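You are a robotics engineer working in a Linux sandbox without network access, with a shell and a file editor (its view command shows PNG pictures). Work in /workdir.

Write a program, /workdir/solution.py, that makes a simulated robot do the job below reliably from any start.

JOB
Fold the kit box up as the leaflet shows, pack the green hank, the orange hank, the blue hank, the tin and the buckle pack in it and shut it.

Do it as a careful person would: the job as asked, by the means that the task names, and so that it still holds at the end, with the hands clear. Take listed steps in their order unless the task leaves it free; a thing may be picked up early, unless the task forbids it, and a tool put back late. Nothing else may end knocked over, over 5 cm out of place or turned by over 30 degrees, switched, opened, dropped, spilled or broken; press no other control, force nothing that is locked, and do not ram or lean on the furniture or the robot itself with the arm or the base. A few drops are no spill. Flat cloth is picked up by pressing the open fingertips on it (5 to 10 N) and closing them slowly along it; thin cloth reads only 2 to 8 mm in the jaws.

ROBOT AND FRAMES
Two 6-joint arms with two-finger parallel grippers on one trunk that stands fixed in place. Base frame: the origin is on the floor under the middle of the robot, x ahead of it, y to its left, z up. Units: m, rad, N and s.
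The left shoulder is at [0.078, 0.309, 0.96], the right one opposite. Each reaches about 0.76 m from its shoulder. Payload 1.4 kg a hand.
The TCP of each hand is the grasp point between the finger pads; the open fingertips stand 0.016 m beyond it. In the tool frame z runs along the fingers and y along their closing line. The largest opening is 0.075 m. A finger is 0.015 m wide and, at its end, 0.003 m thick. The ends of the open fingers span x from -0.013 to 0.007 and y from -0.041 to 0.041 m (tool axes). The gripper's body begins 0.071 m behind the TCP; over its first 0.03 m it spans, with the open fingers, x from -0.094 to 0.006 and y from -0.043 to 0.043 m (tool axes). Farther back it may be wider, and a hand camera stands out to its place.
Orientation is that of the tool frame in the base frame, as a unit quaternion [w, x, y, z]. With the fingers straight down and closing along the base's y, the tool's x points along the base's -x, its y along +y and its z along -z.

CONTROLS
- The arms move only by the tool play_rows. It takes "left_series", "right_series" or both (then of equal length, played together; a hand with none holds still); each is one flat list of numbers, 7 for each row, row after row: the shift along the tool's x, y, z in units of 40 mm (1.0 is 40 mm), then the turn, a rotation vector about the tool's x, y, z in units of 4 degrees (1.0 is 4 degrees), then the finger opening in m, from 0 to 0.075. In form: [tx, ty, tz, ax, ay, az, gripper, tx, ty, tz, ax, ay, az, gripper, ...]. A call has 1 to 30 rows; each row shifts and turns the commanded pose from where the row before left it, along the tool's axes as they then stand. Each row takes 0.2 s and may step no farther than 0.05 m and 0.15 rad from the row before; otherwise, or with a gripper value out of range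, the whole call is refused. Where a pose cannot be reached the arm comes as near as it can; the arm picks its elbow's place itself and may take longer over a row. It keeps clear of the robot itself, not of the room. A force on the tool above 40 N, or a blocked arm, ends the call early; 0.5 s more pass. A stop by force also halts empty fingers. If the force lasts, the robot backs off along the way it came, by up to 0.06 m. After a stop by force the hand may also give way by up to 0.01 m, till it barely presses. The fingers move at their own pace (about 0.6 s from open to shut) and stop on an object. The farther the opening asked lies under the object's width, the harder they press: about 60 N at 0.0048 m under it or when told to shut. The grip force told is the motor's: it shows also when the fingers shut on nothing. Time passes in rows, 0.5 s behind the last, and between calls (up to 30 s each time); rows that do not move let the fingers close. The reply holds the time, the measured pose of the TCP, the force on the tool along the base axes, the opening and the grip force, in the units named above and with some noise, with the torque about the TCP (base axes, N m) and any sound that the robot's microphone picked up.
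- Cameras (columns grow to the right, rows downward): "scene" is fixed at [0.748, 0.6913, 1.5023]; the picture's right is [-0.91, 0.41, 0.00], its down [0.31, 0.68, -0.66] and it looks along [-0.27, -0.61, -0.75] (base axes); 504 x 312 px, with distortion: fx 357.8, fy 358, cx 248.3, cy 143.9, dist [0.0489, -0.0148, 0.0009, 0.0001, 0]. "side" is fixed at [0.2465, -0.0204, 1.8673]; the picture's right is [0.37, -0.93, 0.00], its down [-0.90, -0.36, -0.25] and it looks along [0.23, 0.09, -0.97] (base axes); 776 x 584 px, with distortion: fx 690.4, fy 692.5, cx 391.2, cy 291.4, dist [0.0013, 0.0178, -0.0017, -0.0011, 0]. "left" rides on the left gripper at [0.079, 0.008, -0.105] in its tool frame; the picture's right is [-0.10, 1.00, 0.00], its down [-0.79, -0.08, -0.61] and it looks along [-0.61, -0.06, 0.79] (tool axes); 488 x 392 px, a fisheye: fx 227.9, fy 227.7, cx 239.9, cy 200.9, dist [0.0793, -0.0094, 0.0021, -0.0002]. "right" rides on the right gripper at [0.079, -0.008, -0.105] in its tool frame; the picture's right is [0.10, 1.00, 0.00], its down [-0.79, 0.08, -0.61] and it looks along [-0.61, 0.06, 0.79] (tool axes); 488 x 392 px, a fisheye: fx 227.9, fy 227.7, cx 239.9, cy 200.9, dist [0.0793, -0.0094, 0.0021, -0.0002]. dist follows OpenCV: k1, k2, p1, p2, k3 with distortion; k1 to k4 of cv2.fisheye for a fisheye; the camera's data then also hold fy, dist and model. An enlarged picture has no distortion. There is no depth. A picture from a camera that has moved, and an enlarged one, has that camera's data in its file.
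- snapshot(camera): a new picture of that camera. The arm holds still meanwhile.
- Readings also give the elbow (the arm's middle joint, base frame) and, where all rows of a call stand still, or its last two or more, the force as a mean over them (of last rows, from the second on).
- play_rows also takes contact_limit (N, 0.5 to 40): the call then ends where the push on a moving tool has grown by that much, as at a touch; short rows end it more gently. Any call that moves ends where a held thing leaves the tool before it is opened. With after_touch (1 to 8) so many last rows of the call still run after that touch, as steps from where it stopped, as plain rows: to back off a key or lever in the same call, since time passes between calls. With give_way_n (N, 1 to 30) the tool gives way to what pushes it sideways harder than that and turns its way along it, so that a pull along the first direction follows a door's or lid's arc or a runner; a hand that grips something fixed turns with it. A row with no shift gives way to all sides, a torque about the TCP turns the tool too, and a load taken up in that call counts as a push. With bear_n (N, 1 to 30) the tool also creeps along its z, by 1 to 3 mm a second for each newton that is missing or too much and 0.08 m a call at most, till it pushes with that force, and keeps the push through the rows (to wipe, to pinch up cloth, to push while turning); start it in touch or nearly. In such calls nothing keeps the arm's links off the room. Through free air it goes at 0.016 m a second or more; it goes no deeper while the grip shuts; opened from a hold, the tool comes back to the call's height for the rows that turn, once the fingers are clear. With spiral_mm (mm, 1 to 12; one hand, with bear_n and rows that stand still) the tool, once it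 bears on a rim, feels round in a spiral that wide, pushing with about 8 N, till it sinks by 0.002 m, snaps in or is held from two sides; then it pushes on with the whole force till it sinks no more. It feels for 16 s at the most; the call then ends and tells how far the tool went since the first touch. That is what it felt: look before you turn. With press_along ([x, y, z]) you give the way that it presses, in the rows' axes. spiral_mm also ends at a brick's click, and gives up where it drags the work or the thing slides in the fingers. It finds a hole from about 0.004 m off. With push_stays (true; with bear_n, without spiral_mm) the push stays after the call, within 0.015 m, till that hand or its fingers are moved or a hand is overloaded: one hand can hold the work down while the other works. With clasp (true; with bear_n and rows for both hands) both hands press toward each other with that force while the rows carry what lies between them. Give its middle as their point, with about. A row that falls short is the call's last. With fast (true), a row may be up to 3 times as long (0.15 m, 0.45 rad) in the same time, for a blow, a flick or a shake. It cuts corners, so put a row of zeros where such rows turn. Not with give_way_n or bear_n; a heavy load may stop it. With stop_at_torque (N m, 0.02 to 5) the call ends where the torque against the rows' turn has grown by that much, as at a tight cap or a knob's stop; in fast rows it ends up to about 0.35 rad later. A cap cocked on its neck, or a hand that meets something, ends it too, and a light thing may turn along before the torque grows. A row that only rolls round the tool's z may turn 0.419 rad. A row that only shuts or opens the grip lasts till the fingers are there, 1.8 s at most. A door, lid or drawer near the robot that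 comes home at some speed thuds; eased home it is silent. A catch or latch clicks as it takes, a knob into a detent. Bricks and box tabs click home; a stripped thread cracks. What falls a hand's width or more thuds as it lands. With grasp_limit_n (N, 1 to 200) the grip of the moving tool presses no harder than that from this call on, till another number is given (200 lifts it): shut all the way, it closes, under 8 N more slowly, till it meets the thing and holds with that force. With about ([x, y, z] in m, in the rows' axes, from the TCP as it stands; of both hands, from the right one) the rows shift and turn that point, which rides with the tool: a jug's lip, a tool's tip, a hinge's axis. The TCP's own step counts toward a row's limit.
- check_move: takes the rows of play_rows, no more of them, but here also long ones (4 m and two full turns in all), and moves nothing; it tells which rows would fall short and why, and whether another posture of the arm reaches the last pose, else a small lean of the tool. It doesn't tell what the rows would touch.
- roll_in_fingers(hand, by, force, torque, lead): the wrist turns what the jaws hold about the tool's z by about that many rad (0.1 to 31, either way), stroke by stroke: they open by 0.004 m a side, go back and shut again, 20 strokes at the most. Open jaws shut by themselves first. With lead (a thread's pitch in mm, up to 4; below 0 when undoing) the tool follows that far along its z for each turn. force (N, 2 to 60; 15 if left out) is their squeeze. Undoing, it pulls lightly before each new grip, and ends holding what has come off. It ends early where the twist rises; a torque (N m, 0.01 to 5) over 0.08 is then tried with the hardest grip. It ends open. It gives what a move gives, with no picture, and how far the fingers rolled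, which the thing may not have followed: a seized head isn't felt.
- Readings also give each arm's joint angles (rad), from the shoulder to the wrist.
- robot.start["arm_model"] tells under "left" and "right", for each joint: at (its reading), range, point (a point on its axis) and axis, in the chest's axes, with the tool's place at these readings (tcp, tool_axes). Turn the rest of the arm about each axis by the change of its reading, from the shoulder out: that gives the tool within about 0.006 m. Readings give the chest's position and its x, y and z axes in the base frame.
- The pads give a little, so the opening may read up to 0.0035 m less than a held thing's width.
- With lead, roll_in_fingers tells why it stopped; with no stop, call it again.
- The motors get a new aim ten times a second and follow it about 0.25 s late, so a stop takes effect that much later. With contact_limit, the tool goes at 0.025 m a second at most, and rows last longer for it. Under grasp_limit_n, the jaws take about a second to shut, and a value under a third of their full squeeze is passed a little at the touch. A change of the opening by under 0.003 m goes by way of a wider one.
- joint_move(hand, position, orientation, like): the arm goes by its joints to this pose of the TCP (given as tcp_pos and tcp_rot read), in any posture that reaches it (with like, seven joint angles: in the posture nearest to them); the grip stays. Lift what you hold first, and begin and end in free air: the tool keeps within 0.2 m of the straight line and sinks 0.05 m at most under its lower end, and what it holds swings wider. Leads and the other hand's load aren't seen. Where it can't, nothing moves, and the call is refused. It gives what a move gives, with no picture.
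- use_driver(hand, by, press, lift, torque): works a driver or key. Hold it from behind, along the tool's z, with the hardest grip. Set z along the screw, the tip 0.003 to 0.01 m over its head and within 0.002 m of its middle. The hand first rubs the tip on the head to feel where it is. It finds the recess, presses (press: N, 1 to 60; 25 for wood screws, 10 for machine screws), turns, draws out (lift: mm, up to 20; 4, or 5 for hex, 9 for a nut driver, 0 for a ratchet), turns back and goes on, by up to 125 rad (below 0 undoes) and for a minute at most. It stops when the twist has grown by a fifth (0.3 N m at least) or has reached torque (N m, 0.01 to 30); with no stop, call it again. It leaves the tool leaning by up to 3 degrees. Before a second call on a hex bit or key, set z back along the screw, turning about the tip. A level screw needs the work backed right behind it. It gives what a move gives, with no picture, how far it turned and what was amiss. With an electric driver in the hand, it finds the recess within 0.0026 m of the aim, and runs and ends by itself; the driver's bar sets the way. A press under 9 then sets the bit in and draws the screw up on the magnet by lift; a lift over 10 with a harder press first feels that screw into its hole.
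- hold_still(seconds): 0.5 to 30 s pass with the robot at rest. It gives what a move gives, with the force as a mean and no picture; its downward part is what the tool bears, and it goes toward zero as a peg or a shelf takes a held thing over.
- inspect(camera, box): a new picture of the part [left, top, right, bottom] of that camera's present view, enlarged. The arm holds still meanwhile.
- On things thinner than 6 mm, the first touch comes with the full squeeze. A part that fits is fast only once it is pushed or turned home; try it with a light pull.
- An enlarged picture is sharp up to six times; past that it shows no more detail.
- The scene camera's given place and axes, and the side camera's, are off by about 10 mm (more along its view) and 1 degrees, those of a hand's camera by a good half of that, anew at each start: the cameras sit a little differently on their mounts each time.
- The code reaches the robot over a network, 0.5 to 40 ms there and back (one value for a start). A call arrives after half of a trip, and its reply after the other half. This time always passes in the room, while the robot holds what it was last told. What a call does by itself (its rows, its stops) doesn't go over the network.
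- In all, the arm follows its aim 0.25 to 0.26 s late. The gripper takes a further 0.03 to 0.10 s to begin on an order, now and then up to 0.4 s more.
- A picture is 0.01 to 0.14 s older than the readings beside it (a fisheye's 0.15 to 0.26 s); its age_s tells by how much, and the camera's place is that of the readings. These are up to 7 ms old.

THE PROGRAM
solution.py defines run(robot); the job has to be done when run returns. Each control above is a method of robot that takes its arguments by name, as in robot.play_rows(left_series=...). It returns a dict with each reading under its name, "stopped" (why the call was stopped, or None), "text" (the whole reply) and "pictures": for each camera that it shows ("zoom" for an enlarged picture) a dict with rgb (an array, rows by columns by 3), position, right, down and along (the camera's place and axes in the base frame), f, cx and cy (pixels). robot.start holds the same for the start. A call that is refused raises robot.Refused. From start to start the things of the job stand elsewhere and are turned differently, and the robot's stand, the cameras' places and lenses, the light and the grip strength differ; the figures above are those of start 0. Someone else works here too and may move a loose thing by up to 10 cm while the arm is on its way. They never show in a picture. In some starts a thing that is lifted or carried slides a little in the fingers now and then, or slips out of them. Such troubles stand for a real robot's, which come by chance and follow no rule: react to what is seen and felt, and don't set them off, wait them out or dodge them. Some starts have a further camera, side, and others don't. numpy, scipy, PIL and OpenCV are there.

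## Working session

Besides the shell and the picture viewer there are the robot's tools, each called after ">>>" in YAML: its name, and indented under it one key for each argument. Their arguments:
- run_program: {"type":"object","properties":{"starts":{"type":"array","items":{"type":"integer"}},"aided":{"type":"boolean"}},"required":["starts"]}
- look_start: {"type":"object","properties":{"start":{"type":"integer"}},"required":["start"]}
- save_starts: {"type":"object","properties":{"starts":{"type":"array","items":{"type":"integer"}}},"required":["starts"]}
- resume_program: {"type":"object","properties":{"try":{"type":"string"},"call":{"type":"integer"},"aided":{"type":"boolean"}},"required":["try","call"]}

Start 0 reads:
t: 0.0
left_tcp_pos: [0.2794, 0.4426, 0.9492]
left_tcp_rot: [-0.003, -0.003, 1.0, 0.004]
left_contact_force: [0.5, 0.0, 0.5]
left_torque: [-0.02, 0.01, 0.02]
left_width: 0.075
left_grip_force: 0.0
left_joint angles: [-0.492, 0.113, 0.0, 1.829, 1.201, 1.581, -0.487]
left_elbow: [0.1047, 0.3229, 1.2225]
right_tcp_pos: [0.2778, -0.1845, 1.0172]
right_tcp_rot: [-0.003, 0.0, 1.0, 0.003]
right_contact_force: [-0.4, -0.6, 0.7]
right_torque: [-0.01, 0.01, 0.0]
right_width: 0.0754
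right_grip_force: 0.1
right_joint angles: [0.412, 0.063, 0.0, 1.613, 1.468, 1.564, 0.412]
right_elbow: [0.093, -0.2821, 1.2244]
chest position: [-0.0001, 0.0, 0.9601]
chest axes: [[1.0, -0.0004, 0.0], [0.0004, 1.0, 0.0], [0.0, 0.0, 1.0]]
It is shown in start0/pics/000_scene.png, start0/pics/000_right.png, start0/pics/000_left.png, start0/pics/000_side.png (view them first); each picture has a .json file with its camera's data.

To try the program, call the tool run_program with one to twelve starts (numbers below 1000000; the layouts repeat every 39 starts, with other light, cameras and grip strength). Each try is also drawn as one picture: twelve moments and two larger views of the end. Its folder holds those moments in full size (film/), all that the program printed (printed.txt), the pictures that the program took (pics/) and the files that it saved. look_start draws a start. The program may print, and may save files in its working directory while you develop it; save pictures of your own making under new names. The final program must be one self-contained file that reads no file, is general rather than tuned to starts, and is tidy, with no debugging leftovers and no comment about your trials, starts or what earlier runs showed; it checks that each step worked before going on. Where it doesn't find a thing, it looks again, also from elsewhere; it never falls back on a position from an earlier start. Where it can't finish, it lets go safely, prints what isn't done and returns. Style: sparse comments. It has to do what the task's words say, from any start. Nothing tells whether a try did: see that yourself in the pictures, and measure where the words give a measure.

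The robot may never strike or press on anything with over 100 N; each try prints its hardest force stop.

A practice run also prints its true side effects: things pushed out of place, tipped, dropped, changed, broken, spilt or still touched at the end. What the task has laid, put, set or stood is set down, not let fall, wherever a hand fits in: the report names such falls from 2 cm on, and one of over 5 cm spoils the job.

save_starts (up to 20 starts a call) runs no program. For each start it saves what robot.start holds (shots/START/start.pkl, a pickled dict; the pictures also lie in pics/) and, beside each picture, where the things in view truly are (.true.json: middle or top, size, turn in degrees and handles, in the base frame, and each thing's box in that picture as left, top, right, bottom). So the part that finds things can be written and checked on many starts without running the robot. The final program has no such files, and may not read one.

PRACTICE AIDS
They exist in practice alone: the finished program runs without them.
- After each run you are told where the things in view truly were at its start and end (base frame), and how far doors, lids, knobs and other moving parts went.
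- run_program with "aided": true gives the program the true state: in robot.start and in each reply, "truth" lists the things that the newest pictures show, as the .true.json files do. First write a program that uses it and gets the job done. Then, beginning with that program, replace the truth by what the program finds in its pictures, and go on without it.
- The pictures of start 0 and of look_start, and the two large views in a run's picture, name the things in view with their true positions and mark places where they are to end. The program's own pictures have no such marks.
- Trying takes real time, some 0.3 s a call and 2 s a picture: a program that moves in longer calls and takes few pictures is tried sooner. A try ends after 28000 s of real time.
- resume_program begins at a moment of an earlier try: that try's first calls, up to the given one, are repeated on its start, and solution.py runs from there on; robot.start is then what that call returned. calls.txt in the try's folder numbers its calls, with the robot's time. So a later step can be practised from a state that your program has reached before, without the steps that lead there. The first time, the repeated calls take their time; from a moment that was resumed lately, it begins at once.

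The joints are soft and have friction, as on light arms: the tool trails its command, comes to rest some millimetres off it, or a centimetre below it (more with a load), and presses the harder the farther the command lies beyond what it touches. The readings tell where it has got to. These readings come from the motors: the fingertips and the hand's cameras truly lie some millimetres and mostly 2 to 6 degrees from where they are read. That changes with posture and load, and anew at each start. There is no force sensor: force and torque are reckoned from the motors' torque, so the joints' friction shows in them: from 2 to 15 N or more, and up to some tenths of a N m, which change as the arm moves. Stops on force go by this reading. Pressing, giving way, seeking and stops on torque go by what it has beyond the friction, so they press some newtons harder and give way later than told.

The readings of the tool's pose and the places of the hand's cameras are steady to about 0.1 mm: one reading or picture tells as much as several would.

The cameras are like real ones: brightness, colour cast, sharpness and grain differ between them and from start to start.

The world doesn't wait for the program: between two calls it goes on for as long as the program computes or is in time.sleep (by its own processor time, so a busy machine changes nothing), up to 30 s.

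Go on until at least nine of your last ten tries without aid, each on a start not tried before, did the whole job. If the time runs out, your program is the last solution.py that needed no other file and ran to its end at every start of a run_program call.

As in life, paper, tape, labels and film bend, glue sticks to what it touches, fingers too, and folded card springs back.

```bash
cd /workdir; ls -laR . | head -50; nproc; free -g; python3 -c "import cv2, scipy, numpy; print(cv2.__version__, scipy.__version__, numpy.__version__)"; python3 --version
```

```text
.:
total 16
drwxr-xr-x  4 agent agent 4096 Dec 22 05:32 .
drwxr-xr-x 22 root  root  4096 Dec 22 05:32 ..
drwxr-xr-x  2 agent agent 4096 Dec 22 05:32 pics
drwxr-xr-x  3 agent agent 4096 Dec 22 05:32 start0

./pics:
total 8
drwxr-xr-x 2 agent agent 4096 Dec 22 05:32 .
drwxr-xr-x 4 agent agent 4096 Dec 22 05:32 ..

./start0:
total 12
drwxr-xr-x 3 agent agent 4096 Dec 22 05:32 .
drwxr-xr-x 4 agent agent 4096 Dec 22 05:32 ..
drwxr-xr-x 2 agent agent 4096 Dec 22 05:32 pics

./start0/pics:
total 1408
drwxr-xr-x 2 agent agent   4096 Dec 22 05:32 .
drwxr-xr-x 3 agent agent   4096 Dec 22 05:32 ..
-rw-r--r-- 1 agent agent    274 Jan  1  1970 000_left.json
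-rw-r--r-- 1 agent agent 276301 Jan  1  1970 000_left.png
-rw-r--r-- 1 agent agent    273 Jan  1  1970 000_right.json
-rw-r--r-- 1 agent agent 252377 Jan  1  1970 000_right.png
-rw-r--r-- 1 agent agent    272 Jan  1  1970 000_scene.json
-rw-r--r-- 1 agent agent 253889 Jan  1  1970 000_scene.png
-rw-r--r-- 1 agent agent    278 Jan  1  1970 000_side.json
-rw-r--r-- 1 agent agent 627739 Jan  1  1970 000_side.png
2
               total        used        free      shared  buff/cache   available
Mem:               3           0           3           0           0           3
Swap:              0           0           0
4.12.0 1.16.1 2.3.5
Python 3.13.15
```

View /workdir/start0/pics/000_scene.png

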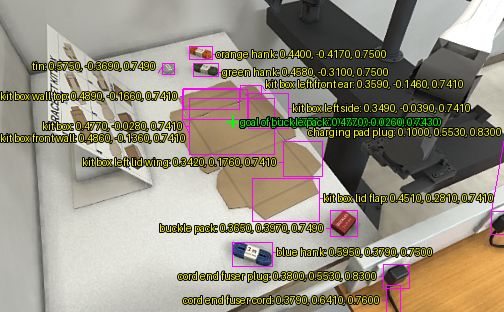

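View /workdir/start0/pics/000_side.png

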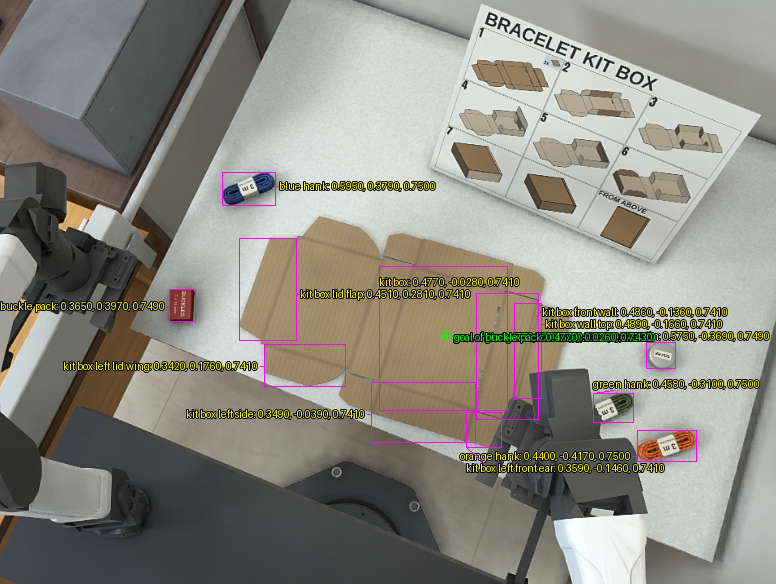

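View /workdir/start0/pics/000_left.png

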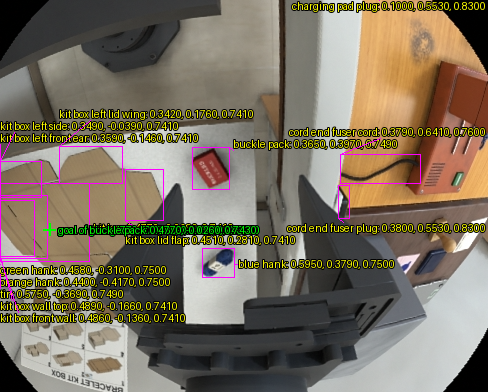

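View /workdir/start0/pics/000_right.png

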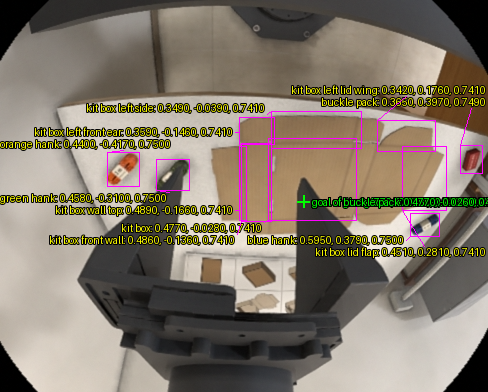

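>>> save_starts:
  starts: [0,1,2,3,4,5,6,7,8,9,10,11,12,13,14,15,16,17,18,19]

```text
shots/0: start.pkl, pics/000_scene.true.json, pics/000_right.true.json, pics/000_left.true.json, pics/000_side.true.json
shots/1: start.pkl, pics/000_scene.true.json, pics/000_right.true.json, pics/000_left.true.json, pics/000_side.true.json
shots/2: start.pkl, pics/000_scene.true.json, pics/000_right.true.json, pics/000_left.true.json, pics/000_side.true.json
shots/3: start.pkl, pics/000_scene.true.json, pics/000_right.true.json, pics/000_left.true.json, pics/000_side.true.json
shots/4: start.pkl, pics/000_scene.true.json, pics/000_right.true.json, pics/000_left.true.json, pics/000_side.true.json
shots/5: start.pkl, pics/000_scene.true.json, pics/000_right.true.json, pics/000_left.true.json, pics/000_side.true.json
shots/6: start.pkl, pics/000_scene.true.json, pics/000_right.true.json, pics/000_left.true.json, pics/000_side.true.json
shots/7: start.pkl, pics/000_scene.true.json, pics/000_right.true.json, pics/000_left.true.json, pics/000_side.true.json
shots/8: start.pkl, pics/000_scene.true.json, pics/000_right.true.json, pics/000_left.true.json, pics/000_side.true.json
shots/9: start.pkl, pics/000_scene.true.json, pics/000_right.true.json, pics/000_left.true.json, pics/000_side.true.json
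shots/10: start.pkl, pics/000_scene.true.json, pics/000_right.true.json, pics/000_left.true.json, pics/000_side.true.json
shots/11: start.pkl, pics/000_scene.true.json, pics/000_right.true.json, pics/000_left.true.json, pics/000_side.true.json
shots/12: start.pkl, pics/000_scene.true.json, pics/000_right.true.json, pics/000_left.true.json, pics/000_side.true.json
shots/13: start.pkl, pics/000_scene.true.json, pics/000_right.true.json, pics/000_left.true.json, pics/000_side.true.json
shots/14: start.pkl, pics/000_scene.true.json, pics/000_right.true.json, pics/000_left.true.json, pics/000_side.true.json
shots/15: start.pkl, pics/000_scene.true.json, pics/000_right.true.json, pics/000_left.true.json, pics/000_side.true.json
shots/16: start.pkl, pics/000_scene.true.json, pics/000_right.true.json, pics/000_left.true.json, pics/000_side.true.json
shots/17: start.pkl, pics/000_scene.true.json, pics/000_right.true.json, pics/000_left.true.json, pics/000_side.true.json
shots/18: start.pkl, pics/000_scene.true.json, pics/000_right.true.json, pics/000_left.true.json, pics/000_side.true.json
shots/19: start.pkl, pics/000_scene.true.json, pics/000_right.true.json, pics/000_left.true.json, pics/000_side.true.json
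```

```bash
cd /workdir; cat start0/pics/*.json; cat > solution.py <<'EOF'
import numpy as np
from PIL import Image
def run(robot):
    s = robot.start
    for k,v in s.items():
        if k!='pictures': print(k, repr(v)[:3000])
    for k,v in s['pictures'].items():
        print(k, {a:b for a,b in v.items() if a!='rgb'})
    for b in ([430,0,770,270],[460,30,570,110],[545,55,655,135],[630,85,750,170],[445,80,550,155],[520,110,625,185],[605,140,715,215],[430,125,530,195],[505,155,600,225],[580,185,690,265],[230,200,560,460],[440,240,580,360],[420,340,560,460],[230,200,400,330],[230,300,400,430]):
        r = robot.inspect(camera='side', box=b)
        print(r['text'])
    print({k:v for k,v in r.items() if k not in('pictures',)})
    print({a:b for a,b in r['pictures']['zoom'].items() if a!='rgb'})
    print(dir(robot))
EOF
```

```text
{"position": [0.2002, 0.4482, 1.0542], "right": [0.0952, 0.9954, 0.009], "down": [0.7903, -0.0811, 0.6074], "along": [0.6053, -0.0507, -0.7944], "f": 227.9, "cx": 239.9, "cy": 200.9, "fy": 227.7, "dist": [0.0793, -0.0094, 0.0021, -0.0002], "model": "fisheye", "age_s": 0.22}{"position": [0.1983, -0.1922, 1.1222], "right": [-0.0954, 0.9954, 0.006], "down": [0.7895, 0.072, 0.6096], "along": [0.6063, 0.063, -0.7928], "f": 227.9, "cx": 239.9, "cy": 200.9, "fy": 227.7, "dist": [0.0793, -0.0094, 0.0021, -0.0002], "model": "fisheye", "age_s": 0.214}{"position": [0.748, 0.6913, 1.5023], "right": [-0.9124, 0.4094, 0.0], "down": [0.306, 0.682, -0.6643], "along": [-0.2719, -0.606, -0.7475], "f": 357.8, "cx": 248.3, "cy": 143.9, "fy": 358.0, "dist": [0.0489, -0.0148, 0.0009, 0.0001, 0], "model": "radial", "age_s": 0.096}{"position": [0.2465, -0.0204, 1.8673], "right": [0.3704, -0.9289, 0.0], "down": [-0.8996, -0.3587, -0.2491], "along": [0.2313, 0.0922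, -0.9685], "f": 690.4, "cx": 391.2, "cy": 291.4, "fy": 692.5, "dist": [0.0013, 0.0178, -0.0017, -0.0011, 0], "model": "radial", "age_s": 0.104}
```

>>> run_program:
  starts: [0]
  aided: true

```text
start 0: the program ran to its end; ended at 0 s after 15 calls; force stops 0; side effects: none; picture: runs/002_start0/film.png
truly, at the start (base frame, m): kit box middle [0.477, -0.028, 0.741], turned 5.0 degrees; green hank middle [0.458, -0.31, 0.75], turned 135.0 degrees; kit box inside top [0.477, -0.026, 0.743], turned 5.0 degrees; orange hank middle [0.44, -0.417, 0.75], turned 129.0 degrees; blue hank middle [0.595, 0.379, 0.75], turned 136.0 degrees; tin middle [0.575, -0.369, 0.749], turned -84.0 degrees; buckle pack middle [0.365, 0.397, 0.749], turned -157.0 degrees; cord end fuser plug middle [0.38, 0.553, 0.83], turned 180.0 degrees; charging pad plug middle [0.1, 0.553, 0.83], turned 180.0 degrees; kit box left front ear middle [0.359, -0.146, 0.741], turned to -0.0 degrees (shut 90.0, open 0.0); cord end fuser cord middle [0.379, 0.641, 0.76]; kit box lid flap middle [0.451, 0.281, 0.741], turned to 0.0 degrees (shut 90.0, open 0.0); kit box left side middle [0.349, -0.039, 0.741], turned to 0.0 degrees (shut 90.0, open 0.0); kit box left lid wing middle [0.342, 0.176, 0.741], turned to 0.0 degrees (shut 90.0, open 0.0); kit box wall top middle [0.489, -0.166, 0.741], turned to -0.0 degrees (shut 90.0, open 0.0); kit box front wall middle [0.486, -0.136, 0.741], turned to -0.0 degrees (shut 90.0, open 0.0)
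truly, at the end (base frame, m): kit box middle [0.477, -0.028, 0.741], turned 5.0 degrees; green hank middle [0.458, -0.31, 0.75], turned 135.0 degrees; kit box inside top [0.477, -0.026, 0.743], turned 5.0 degrees; orange hank middle [0.44, -0.417, 0.75], turned 129.0 degrees; blue hank middle [0.595, 0.379, 0.75], turned 136.0 degrees; tin middle [0.575, -0.369, 0.749], turned -84.0 degrees; buckle pack middle [0.365, 0.397, 0.749], turned -157.0 degrees; cord end fuser plug middle [0.38, 0.553, 0.83], turned 180.0 degrees; charging pad plug middle [0.1, 0.553, 0.83], turned 180.0 degrees; kit box left front ear middle [0.359, -0.146, 0.741], turned to -0.0 degrees (shut 90.0, open 0.0); cord end fuser cord middle [0.379, 0.641, 0.76]; kit box lid flap middle [0.451, 0.281, 0.741], turned to 0.0 degrees (shut 90.0, open 0.0); kit box left side middle [0.349, -0.039, 0.741], turned to 0.0 degrees (shut 90.0, open 0.0); kit box left lid wing middle [0.342, 0.176, 0.741], turned to 0.0 degrees (shut 90.0, open 0.0); kit box wall top middle [0.489, -0.166, 0.741], turned to -0.0 degrees (shut 90.0, open 0.0); kit box front wall middle [0.486, -0.136, 0.741], turned to -0.0 degrees (shut 90.0, open 0.0)
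truly, parts that move: kit box left front ear turns from 90 (shut) to 0 (open) degrees: -0 at the start, -0 to -0 on the way, -0 at the end; kit box lid flap turns from 90 (shut) to 0 (open) degrees: 0 at the start, 0 to 0 on the way, 0 at the end; kit box left side turns from 90 (shut) to 0 (open) degrees: 0 at the start, 0 to 0 on the way, 0 at the end; kit box left lid wing turns from 90 (shut) to 0 (open) degrees: 0 at the start, 0 to 0 on the way, 0 at the end; kit box wall top turns from 90 (shut) to 0 (open) degrees: -0 at the start, -0 to -0 on the way, -0 at the end; kit box front wall turns from 90 (shut) to 0 (open) degrees: -0 at the start, -0 to -0 on the way, -0 at the end
e pack', 'centre': [0.365, 0.397, 0.749], 'size': [0.052, 0.036, 0.018], 'yaw': -157.0, 'tilt': 0, 'foot_top_z': [0.74, 0.758]}, {'name': 'cord end fuser plug', 'centre': [0.38, 0.553, 0.83], 'size': [0.036, 0.04, 0.043], 'yaw': 180.0, 'tilt': 90, 'foot_top_z': [0.81, 0.85]}, {'name': 'charging pad plug', 'centre': [0.1, 0.553, 0.83], 'size': [0.036, 0.04, 0.043], 'yaw': 180.0, 'tilt': 90, 'foot_top_z': [0.81, 0.85]}, {'name': 'kit box left front ear', 'centre': [0.359, -0.146, 0.741], 'handles': [[0.371, -0.168, 0.741]], 'moves': 'turns', 'axis': [-1.0, -0.09, 0.0], 'pivot': [0.356, -0.117, 0.741], 'now': -0.0, 'shut_open': [90.0, 0.0]}, {'name': 'cord end fuser cord', 'centre': [0.379, 0.641, 0.76], 'corners': [[0.381, 0.563, 0.779], [0.381, 0.563, 0.786], [0.36, 0.74, 0.77], [0.36, 0.74, 0.77]], 'top_z': 0.8}, {'name': 'kit box lid flap', 'centre': [0.451, 0.281, 0.741], 'handles': [[0.449, 0.295, 0.741]], 'moves': 'turns', 'axis': [1.0, 0.09, 0.0], 'pivot': [0.452, 0.258, 0.741], 'now': 0.0, 'shut_open': [90.0, 0.0]}, {'name': 'kit box left side', 'centre': [0.349, -0.039, 0.741], 'moves':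 'turns', 'axis': [-0.09, 1.0, 0.0], 'pivot': [0.376, -0.037, 0.741], 'now': 0.0, 'shut_open': [90.0, 0.0]}, {'name': 'kit box left lid wing', 'centre': [0.342, 0.176, 0.741], 'handles': [[0.324, 0.187, 0.741]], 'moves': 'turns', 'axis': [-0.09, 1.0, 0.0], 'pivot': [0.362, 0.174, 0.741], 'now': 0.0, 'shut_open': [90.0, 0.0]}, {'name': 'kit box wall top', 'centre': [0.489, -0.166, 0.741], 'moves': 'turns', 'axis': [-1.0, -0.09, 0.0], 'pivot': [0.489, -0.162, 0.741], 'now': -0.0, 'shut_open': [90.0, 0.0]}, {'name': 'kit box front wall', 'centre': [0.486, -0.136, 0.741], 'moves': 'turns', 'axis': [-1.0, -0.09, 0.0], 'pivot': [0.484, -0.109, 0.741], 'now': -0.0, 'shut_open': [90.0, 0.0]}]}
{'position': array([ 0.2465, -0.0204,  1.8673]), 'right': array([ 0.3704, -0.9289,  0.    ]), 'down': array([-0.8996, -0.3587, -0.2491]), 'along': array([ 0.2313,  0.0922, -0.9685]), 'f': 3105.5, 'cx': 730.4, 'cy': -38.7, 'age_s': 0.095}
['Refused', '__class__', '__delattr__', '__dict__', '__dir__', '__doc__', '__eq__', '__firstlineno__', '__format__', '__ge__', '__getattr__', '__getattribute__', '__getstate__', '__gt__', '__hash__', '__init__', '__init_subclass__', '__le__', '__lt__', '__module__', '__ne__', '__new__', '__reduce__', '__reduce_ex__', '__repr__', '__setattr__', '__sizeof__', '__static_attributes__', '__str__', '__subclasshook__', '__weakref__', '_answer', '_n', 'start']
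```

>>> save_starts:
  starts: [20,21,22,23,24,25,26,27,28,29,30,31,32,33,34,35,36,37,38]

```text
shots/20: start.pkl, pics/000_scene.true.json, pics/000_right.true.json, pics/000_left.true.json, pics/000_side.true.json
shots/21: start.pkl, pics/000_scene.true.json, pics/000_right.true.json, pics/000_left.true.json, pics/000_side.true.json
shots/22: start.pkl, pics/000_scene.true.json, pics/000_right.true.json, pics/000_left.true.json, pics/000_side.true.json
shots/23: start.pkl, pics/000_scene.true.json, pics/000_right.true.json, pics/000_left.true.json, pics/000_side.true.json
shots/24: start.pkl, pics/000_scene.true.json, pics/000_right.true.json, pics/000_left.true.json, pics/000_side.true.json
shots/25: start.pkl, pics/000_scene.true.json, pics/000_right.true.json, pics/000_left.true.json, pics/000_side.true.json
shots/26: start.pkl, pics/000_scene.true.json, pics/000_right.true.json, pics/000_left.true.json, pics/000_side.true.json
shots/27: start.pkl, pics/000_scene.true.json, pics/000_right.true.json, pics/000_left.true.json, pics/000_side.true.json
shots/28: start.pkl, pics/000_scene.true.json, pics/000_right.true.json, pics/000_left.true.json, pics/000_side.true.json
shots/29: start.pkl, pics/000_scene.true.json, pics/000_right.true.json, pics/000_left.true.json, pics/000_side.true.json
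shots/30: start.pkl, pics/000_scene.true.json, pics/000_right.true.json, pics/000_left.true.json, pics/000_side.true.json
shots/31: start.pkl, pics/000_scene.true.json, pics/000_right.true.json, pics/000_left.true.json, pics/000_side.true.json
shots/32: start.pkl, pics/000_scene.true.json, pics/000_right.true.json, pics/000_left.true.json, pics/000_side.true.json
shots/33: start.pkl, pics/000_scene.true.json, pics/000_right.true.json, pics/000_left.true.json, pics/000_side.true.json
shots/34: start.pkl, pics/000_scene.true.json, pics/000_right.true.json, pics/000_left.true.json, pics/000_side.true.json
shots/35: start.pkl, pics/000_scene.true.json, pics/000_right.true.json, pics/000_left.true.json, pics/000_side.true.json
shots/36: start.pkl, pics/000_scene.true.json, pics/000_right.true.json, pics/000_left.true.json, pics/000_side.true.json
shots/37: start.pkl, pics/000_scene.true.json, pics/000_right.true.json, pics/000_left.true.json, pics/000_side.true.json
shots/38: start.pkl, pics/000_scene.true.json, pics/000_right.true.json, pics/000_left.true.json, pics/000_side.true.json
```

```bash
cd /workdir; ls -R runs | head -80; head -c 7000 runs/002_start0/printed.txt; echo; cat shots/0/pics/000_side.true.json
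```

```text
runs:
002_start0

runs/002_start0:
calls.txt
film
film.png
pics
printed.txt
solution.py

runs/002_start0/film:
00_0s.png
01_0s.png
02_0s.png
03_0s.png
04_0s.png
05_0s.png
06_0s.png
07_0s.png
08_0s.png
09_0s.png
10_0s.png
11_0s.png

runs/002_start0/pics:
000_left.json
000_left.png
000_right.json
000_right.png
000_scene.json
000_scene.png
000_side.json
000_side.png
001_zoom.json
001_zoom.png
002_zoom.json
002_zoom.png
003_zoom.json
003_zoom.png
004_zoom.json
004_zoom.png
005_zoom.json
005_zoom.png
006_zoom.json
006_zoom.png
007_zoom.json
007_zoom.png
008_zoom.json
008_zoom.png
009_zoom.json
009_zoom.png
010_zoom.json
010_zoom.png
011_zoom.json
011_zoom.png
012_zoom.json
012_zoom.png
013_zoom.json
013_zoom.png
014_zoom.json
014_zoom.png
015_zoom.json
015_zoom.png
stopped None
text 't: 0.0\nleft_tcp_pos: [0.2794, 0.4426, 0.9492]\nleft_tcp_rot: [-0.003, -0.003, 1.0, 0.004]\nleft_contact_force: [0.5, 0.0, 0.5]\nleft_torque: [-0.02, 0.01, 0.02]\nleft_width: 0.075\nleft_grip_force: 0.0\nleft_joint angles: [-0.492, 0.113, 0.0, 1.829, 1.201, 1.581, -0.487]\nleft_elbow: [0.1047, 0.3229, 1.2225]\nright_tcp_pos: [0.2778, -0.1845, 1.0172]\nright_tcp_rot: [-0.003, 0.0, 1.0, 0.003]\nright_contact_force: [-0.4, -0.6, 0.7]\nright_torque: [-0.01, 0.01, 0.0]\nright_width: 0.0754\nright_grip_force: 0.1\nright_joint angles: [0.412, 0.063, 0.0, 1.613, 1.468, 1.564, 0.412]\nright_elbow: [0.093, -0.2821, 1.2244]\nchest position: [-0.0001, 0.0, 0.9601]\nchest axes: [[1.0, -0.0004, 0.0], [0.0004, 1.0, 0.0], [0.0, 0.0, 1.0]]'
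t 0.0
left_tcp_pos [0.2794, 0.4426, 0.9492]
left_tcp_rot [-0.003, -0.003, 1.0, 0.004]
left_contact_force [0.5, 0.0, 0.5]
left_torque [-0.02, 0.01, 0.02]
left_width 0.075
left_grip_force 0.0
left_joint angles [-0.492, 0.113, 0.0, 1.829, 1.201, 1.581, -0.487]
left_elbow [0.1047, 0.3229, 1.2225]
right_tcp_pos [0.2778, -0.1845, 1.0172]
right_tcp_rot [-0.003, 0.0, 1.0, 0.003]
right_contact_force [-0.4, -0.6, 0.7]
right_torque [-0.01, 0.01, 0.0]
right_width 0.0754
right_grip_force 0.1
right_joint angles [0.412, 0.063, 0.0, 1.613, 1.468, 1.564, 0.412]
right_elbow [0.093, -0.2821, 1.2244]
chest position [-0.0001, 0.0, 0.9601]
chest axes [[1.0, -0.0004, 0.0], [0.0004, 1.0, 0.0], [0.0, 0.0, 1.0]]
truth [{'name': 'kit box', 'centre': [0.477, -0.028, 0.741], 'size': [0.203, 0.163, 0.003], 'yaw': 5.0, 'tilt': 0, 'foot_top_z': [0.74, 0.743]}, {'name': 'green hank', 'centre': [0.458, -0.31, 0.75], 'size': [0.093, 0.028, 0.02], 'yaw': 135.0, 'tilt': 0, 'foot_top_z': [0.74, 0.76]}, {'name': 'kit box inside', 'top': [0.477, -0.026, 0.743], 'size': [0.176, 0.126], 'yaw': 5.0}, {'name': 'orange hank', 'centre': [0.44, -0.417, 0.75], 'size': [0.093, 0.028, 0.02], 'yaw': 129.0, 'tilt': 0, 'foot_top_z': [0.74, 0.76]}, {'name': 'blue hank', 'centre': [0.595, 0.379, 0.75], 'size': [0.093, 0.028, 0.02], 'yaw': 136.0, 'tilt': 0, 'foot_top_z': [0.74, 0.76]}, {'name': 'tin', 'centre': [0.575, -0.369, 0.749], 'size': [0.041, 0.041, 0.018], 'yaw': -84.0, 'tilt': 0, 'foot_top_z': [0.74, 0.758]}, {'name': 'buckle pack', 'centre': [0.365, 0.397, 0.749], 'size': [0.052, 0.036, 0.018], 'yaw': -157.0, 'tilt': 0, 'foot_top_z': [0.74, 0.758]}, {'name': 'cord end fuser plug', 'centre': [0.38, 0.553, 0.83], 'size': [0.036, 0.04, 0.043], 'yaw': 180.0, 'tilt': 90, 'foot_top_z': [0.81, 0.85]}, {'name': 'charging pad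 plug', 'centre': [0.1, 0.553, 0.83], 'size': [0.036, 0.04, 0.043], 'yaw': 180.0, 'tilt': 90, 'foot_top_z': [0.81, 0.85]}, {'name': 'kit box left front ear', 'centre': [0.359, -0.146, 0.741], 'handles': [[0.371, -0.168, 0.741]], 'moves': 'turns', 'axis': [-1.0, -0.09, 0.0], 'pivot': [0.356, -0.117, 0.741], 'now': -0.0, 'shut_open': [90.0, 0.0]}, {'name': 'cord end fuser cord', 'centre': [0.379, 0.641, 0.76], 'corners': [[0.381, 0.563, 0.779], [0.381, 0.563, 0.786], [0.36, 0.74, 0.77], [0.36, 0.74, 0.77]], 'top_z': 0.8}, {'name': 'kit box lid flap', 'centre': [0.451, 0.281, 0.741], 'handles': [[0.449, 0.295, 0.741]], 'moves': 'turns', 'axis': [1.0, 0.09, 0.0], 'pivot': [0.452, 0.258, 0.741], 'now': 0.0, 'shut_open': [90.0, 0.0]}, {'name': 'kit box left side', 'centre': [0.349, -0.039, 0.741], 'moves': 'turns', 'axis': [-0.09, 1.0, 0.0], 'pivot': [0.376, -0.037, 0.741], 'now': 0.0, 'shut_open': [90.0, 0.0]}, {'name': 'kit box left lid wing', 'centre': [0.342, 0.176, 0.741], 'handles': [[0.324, 0.187, 0.741]], 'moves': 'turns', 'axis': [-0.09, 1.0, 0.0], 'pivot': [0.362, 0.174, 0.741], 'now': 0.0, 'shut_open': [90.0, 0.0]}, {'name': 'kit box wall top', 'centre': [0.489, -0.166, 0.741], 'moves': 'turns', 'axis': [-1.0, -0.09, 0.0], 'pivot': [0.489, -0.162, 0.741], 'now': -0.0, 'shut_open': [90.0, 0.0]}, {'name': 'kit box front wall', 'centre': [0.486, -0.136, 0.741], 'moves': 'turns', 'axis': [-1.0, -0.09, 0.0], 'pivot': [0.484, -0.109, 0.741], 'now': -0.0, 'shut_open': [90.0, 0.0]}]
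arm_model {'left': {'at': [-0.49183, 0.11292, 0.0, 1.82893, 1.20026, 1.58127, -0.48695], 'range': [[-2.58309, 3.01942], [-1.53589, 2.05949], [0.0, 0.0], [0.03491, 3.05433], [-1.53589, 1.53589], [0.03491, 3.10669], [-2.05949, 2.05949]], 'point': [[0.06, 0.3, -0.0409], [0.0776, 0.3094, 0.0], [0.0776, 0.3094, 0.0], [0.1039, 0.3235, 0.2623], [0.3243, 0.4416, 0.2294], [0.3591, 0.4602, 0.1554], [0.3241, 0.4419, 0.1201]], 'axis': [[0.0, 0.0, -1.0], [-0.4722, 0.8815, 0.0], [0.0, 0.0, 0.0], [-0.4722, 0.8815, 0.0], [-0.4722, 0.8815, 0.0], [0.8815, 0.4722, -0.0006], [0.0054, -0.0089, 0.9999]], 'slides': [False, False, False, False, False, False, False], 'tcp': [0.2793, 0.4428, -0.0107], 'tool_axes': [[-1.0, -0.0048, 0.0054], [-0.0048, 1.0, 0.0089], [-0.0054, 0.0089, -0.9999]]}, 'right': {'at': [0.41207, 0.06336, 0.0, 1.61303, 1.4673, 1.56416, 0.41137], 'range': [[-2.58309, 3.01942], [-1.53589, 2.05949], [0.0, 0.0], [0.03491, 3.05433], [-1.53589, 1.53589], [0.03491, 3.10669], [-2.05949, 2.05949]], 'point': [[0.06, -0.3, -0.0409], [0.0783, -0.292, 0.0], [0.0783, -0.292, 0.0], [0.0936, -0.2853, 0.2635], [0.3227, -0.1852, 0.2973], [0.3587, -0.1694, 0.2232], [0.3224, -0.1851, 0.188]], 'axis': [[0.0, 0.0, 1.0], [-0.4005, 0.9163, 0.0], [0.0, 0.0, 0.0], [-0.4005, 0.9163, 0.0], [-0.4005, 0.9163, 0.0], [-0.9163, -0.4005, 0.002], [-0.0045, 0.0052, -1.0]], 'slides': [False, False, False, False, False, False, False], 'tcp': [0.2778, -0.1844, 0.0572], 'tool_axes': [[-1.0, -0.0007, 0.0045], [-0.0007, 1.0, 0.0052], [-0.0045, 0.0052, -1.0]]}}
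scene {'position': array([0.748 , 0.6913, 1.5023]), 'right': array([-0.9124,  0.4094,  0.    ]), 'down': array([ 0.306 ,  0.682 , -0.6643]), 'along': array([-0.2719, -0.606 , -0.7475]), 'f': 357.8, 'cx': 248.3, 'cy': 143.9, 'fy': 358.0, 'dist': array([ 0.0489, -0.0148,  0.0009,  0.0001,  0.    ]), 'model': 'radial', 'age_s': 0.096}
right {'position': array([ 0.1983, -0.1922,  1.1222]), 'right': array([-0.0954,  0.9954,  0.006 ]), 'down': array([0.7895, 0.072 , 0.6096]), 'along': array([ 0.6063,  0.063 , -0.7928]), 'f': 227.9, 'cx': 239.9, 'cy': 200.9, 'fy': 227.7, 'dist': array([ 0.0793, -0.0094,  0.0021, -0.0002]), 'model': 'fisheye', 'age_s': 0.214}
left {'position': array([0.2002, 0.4482, 1.0542]), 'right': array([0.0952, 0.9954, 0.009 ]), 'down': array([ 0.7903, -0.0811,  0.6074]), 'along': array([ 0.6053, -0.0507, -0.7944]), 'f': 227.9, 'cx': 239.9, 'cy': 200.9, 'fy': 227.7, 'dist': array([ 0.0793, -0.0094,  0.0021, -0.0002]), 'model': 'fisheye', 'age_s': 0.22}
side {'position': array([ 0.2465, -0.0204,  1.8673]), 'right': array([ 0.3704, -0.9289,  0.    ]), 'down': array([-0.8996, -0.3587, -0.2491]), 'along': array([ 0.2313,  0.0922, -0.9685]), 'f': 690.4, 'cx': 391.2, 'cy': 291.4, 'fy': 692.5, 'dist': array([ 0.0013,  0.0178, -0.0017, -0.0011,  0.    ]), 'model': 'radial', 'age_s': 0.104}
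2.17 times; it has an f, cx and cy of its own
7.06 times; it has an f, cx and cy 
{"time_s": 0.0, "things": [{"name": "kit box", "centre": [0.477, -0.028, 0.741], "size": [0.203, 0.163, 0.003], "yaw": 5.0, "tilt": 0, "foot_top_z": [0.74, 0.743], "box": [379, 266, 507, 410]}, {"name": "green hank", "centre": [0.458, -0.31, 0.75], "size": [0.093, 0.028, 0.02], "yaw": 135.0, "tilt": 0, "foot_top_z": [0.74, 0.76], "box": [593, 393, 633, 422]}, {"name": "kit box inside", "top": [0.477, -0.026, 0.743], "size": [0.176, 0.126], "yaw": 5.0}, {"name": "orange hank", "centre": [0.44, -0.417, 0.75], "size": [0.093, 0.028, 0.02], "yaw": 129.0, "tilt": 0, "foot_top_z": [0.74, 0.76], "box": [637, 430, 696, 461]}, {"name": "blue hank", "centre": [0.595, 0.379, 0.75], "size": [0.093, 0.028, 0.02], "yaw": 136.0, "tilt": 0, "foot_top_z": [0.74, 0.76], "box": [222, 172, 275, 205]}, {"name": "tin", "centre": [0.575, -0.369, 0.749], "size": [0.041, 0.041, 0.018], "yaw": -84.0, "tilt": 0, "foot_top_z": [0.74, 0.758], "box": [646, 342, 675, 368]}, {"name": "buckle pack", "centre": [0.365, 0.397, 0.749], "size": [0.052, 0.036, 0.018], "yaw": -157.0, "tilt": 0, "foot_top_z": [0.74, 0.758], "box": [169, 289, 195, 321]}, {"name": "cord end fuser plug", "centre": [0.38, 0.553, 0.83], "size": [0.036, 0.04, 0.043], "yaw": 180.0, "tilt": 90, "foot_top_z": [0.81, 0.85]}, {"name": "charging pad plug", "centre": [0.1, 0.553, 0.83], "size": [0.036, 0.04, 0.043], "yaw": 180.0, "tilt": 90, "foot_top_z": [0.81, 0.85]}, {"name": "kit box left front ear", "centre": [0.359, -0.146, 0.741], "handles": [[0.371, -0.168, 0.741]], "moves": "turns", "axis": [-1.0, -0.09, 0.0], "pivot": [0.356, -0.117, 0.741], "now": -0.0, "shut_open": [90.0, 0.0], "box": [466, 412, 501, 447]}, {"name": "cord end fuser cord", "centre":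 [0.379, 0.641, 0.76], "corners": [[0.381, 0.563, 0.779], [0.381, 0.563, 0.786], [0.36, 0.74, 0.77], [0.36, 0.74, 0.77]], "top_z": 0.8}, {"name": "kit box lid flap", "centre": [0.451, 0.281, 0.741], "handles": [[0.449, 0.295, 0.741]], "moves": "turns", "axis": [1.0, 0.09, 0.0], "pivot": [0.452, 0.258, 0.741], "now": 0.0, "shut_open": [90.0, 0.0], "box": [239, 238, 296, 340]}, {"name": "kit box left side", "centre": [0.349, -0.039, 0.741], "moves": "turns", "axis": [-0.09, 1.0, 0.0], "pivot": [0.376, -0.037, 0.741], "now": 0.0, "shut_open": [90.0, 0.0], "box": [371, 382, 475, 442]}, {"name": "kit box left lid wing", "centre": [0.342, 0.176, 0.741], "handles": [[0.324, 0.187, 0.741]], "moves": "turns", "axis": [-0.09, 1.0, 0.0], "pivot": [0.362, 0.174, 0.741], "now": 0.0, "shut_open": [90.0, 0.0], "box": [264, 344, 345, 386]}, {"name": "kit box wall top", "centre": [0.489, -0.166, 0.741], "moves": "turns", "axis": [-1.0, -0.09, 0.0], "pivot": [0.489, -0.162, 0.741], "now": -0.0, "shut_open": [90.0, 0.0], "box": [514, 303, 541, 398]}, {"name": "kit box front wall", "centre": [0.486, -0.136, 0.741], "moves": "turns", "axis": [-1.0, -0.09, 0.0], "pivot": [0.484, -0.109, 0.741], "now": -0.0, "shut_open": [90.0, 0.0], "box": [476, 293, 538, 419]}]}
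```

View /workdir/runs/002_start0/pics/001_zoom.png

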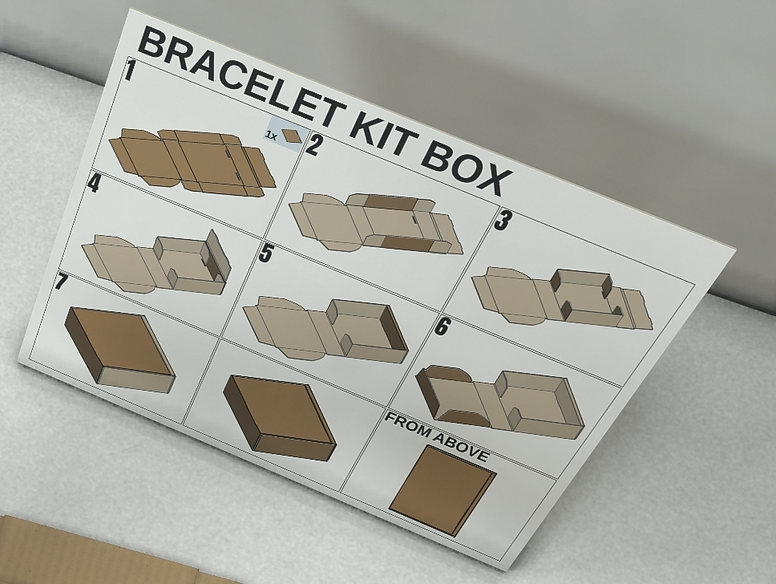

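View /workdir/runs/002_start0/pics/011_zoom.png

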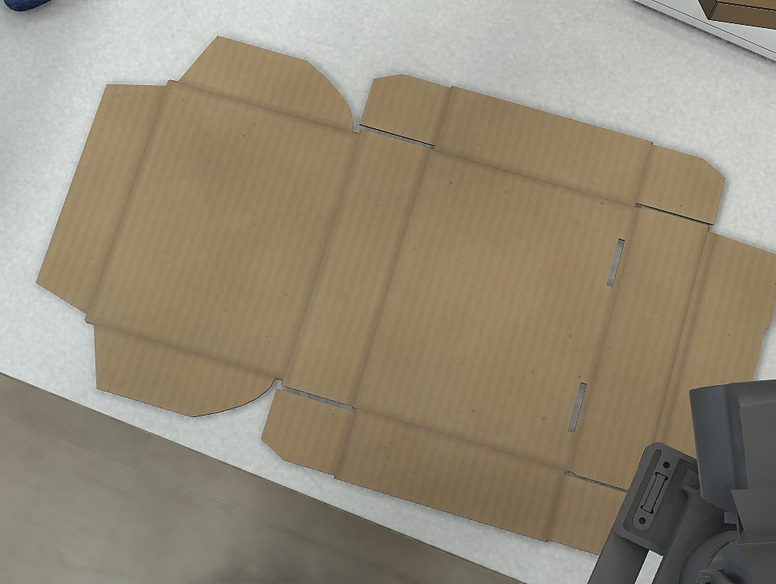

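```bash
cd /workdir; python3 -c "
from PIL import Image
ims=[Image.open('runs/002_start0/pics/%03d_zoom.png'%i) for i in range(2,11)]
print([i.size for i in ims])
for k in range(2):
    W=Image.new('RGB',(1560,1160),'white')
    for j,im in enumerate(ims[k*4:k*4+4]):
        W.paste(im,((j%2)*780,(j//2)*580))
    W.save('pics/leaf%d.png'%k)
"
```

```text
[(776, 584), (776, 584), (776, 584), (776, 584), (776, 584), (776, 584), (776, 584), (776, 584), (776, 584)]
```

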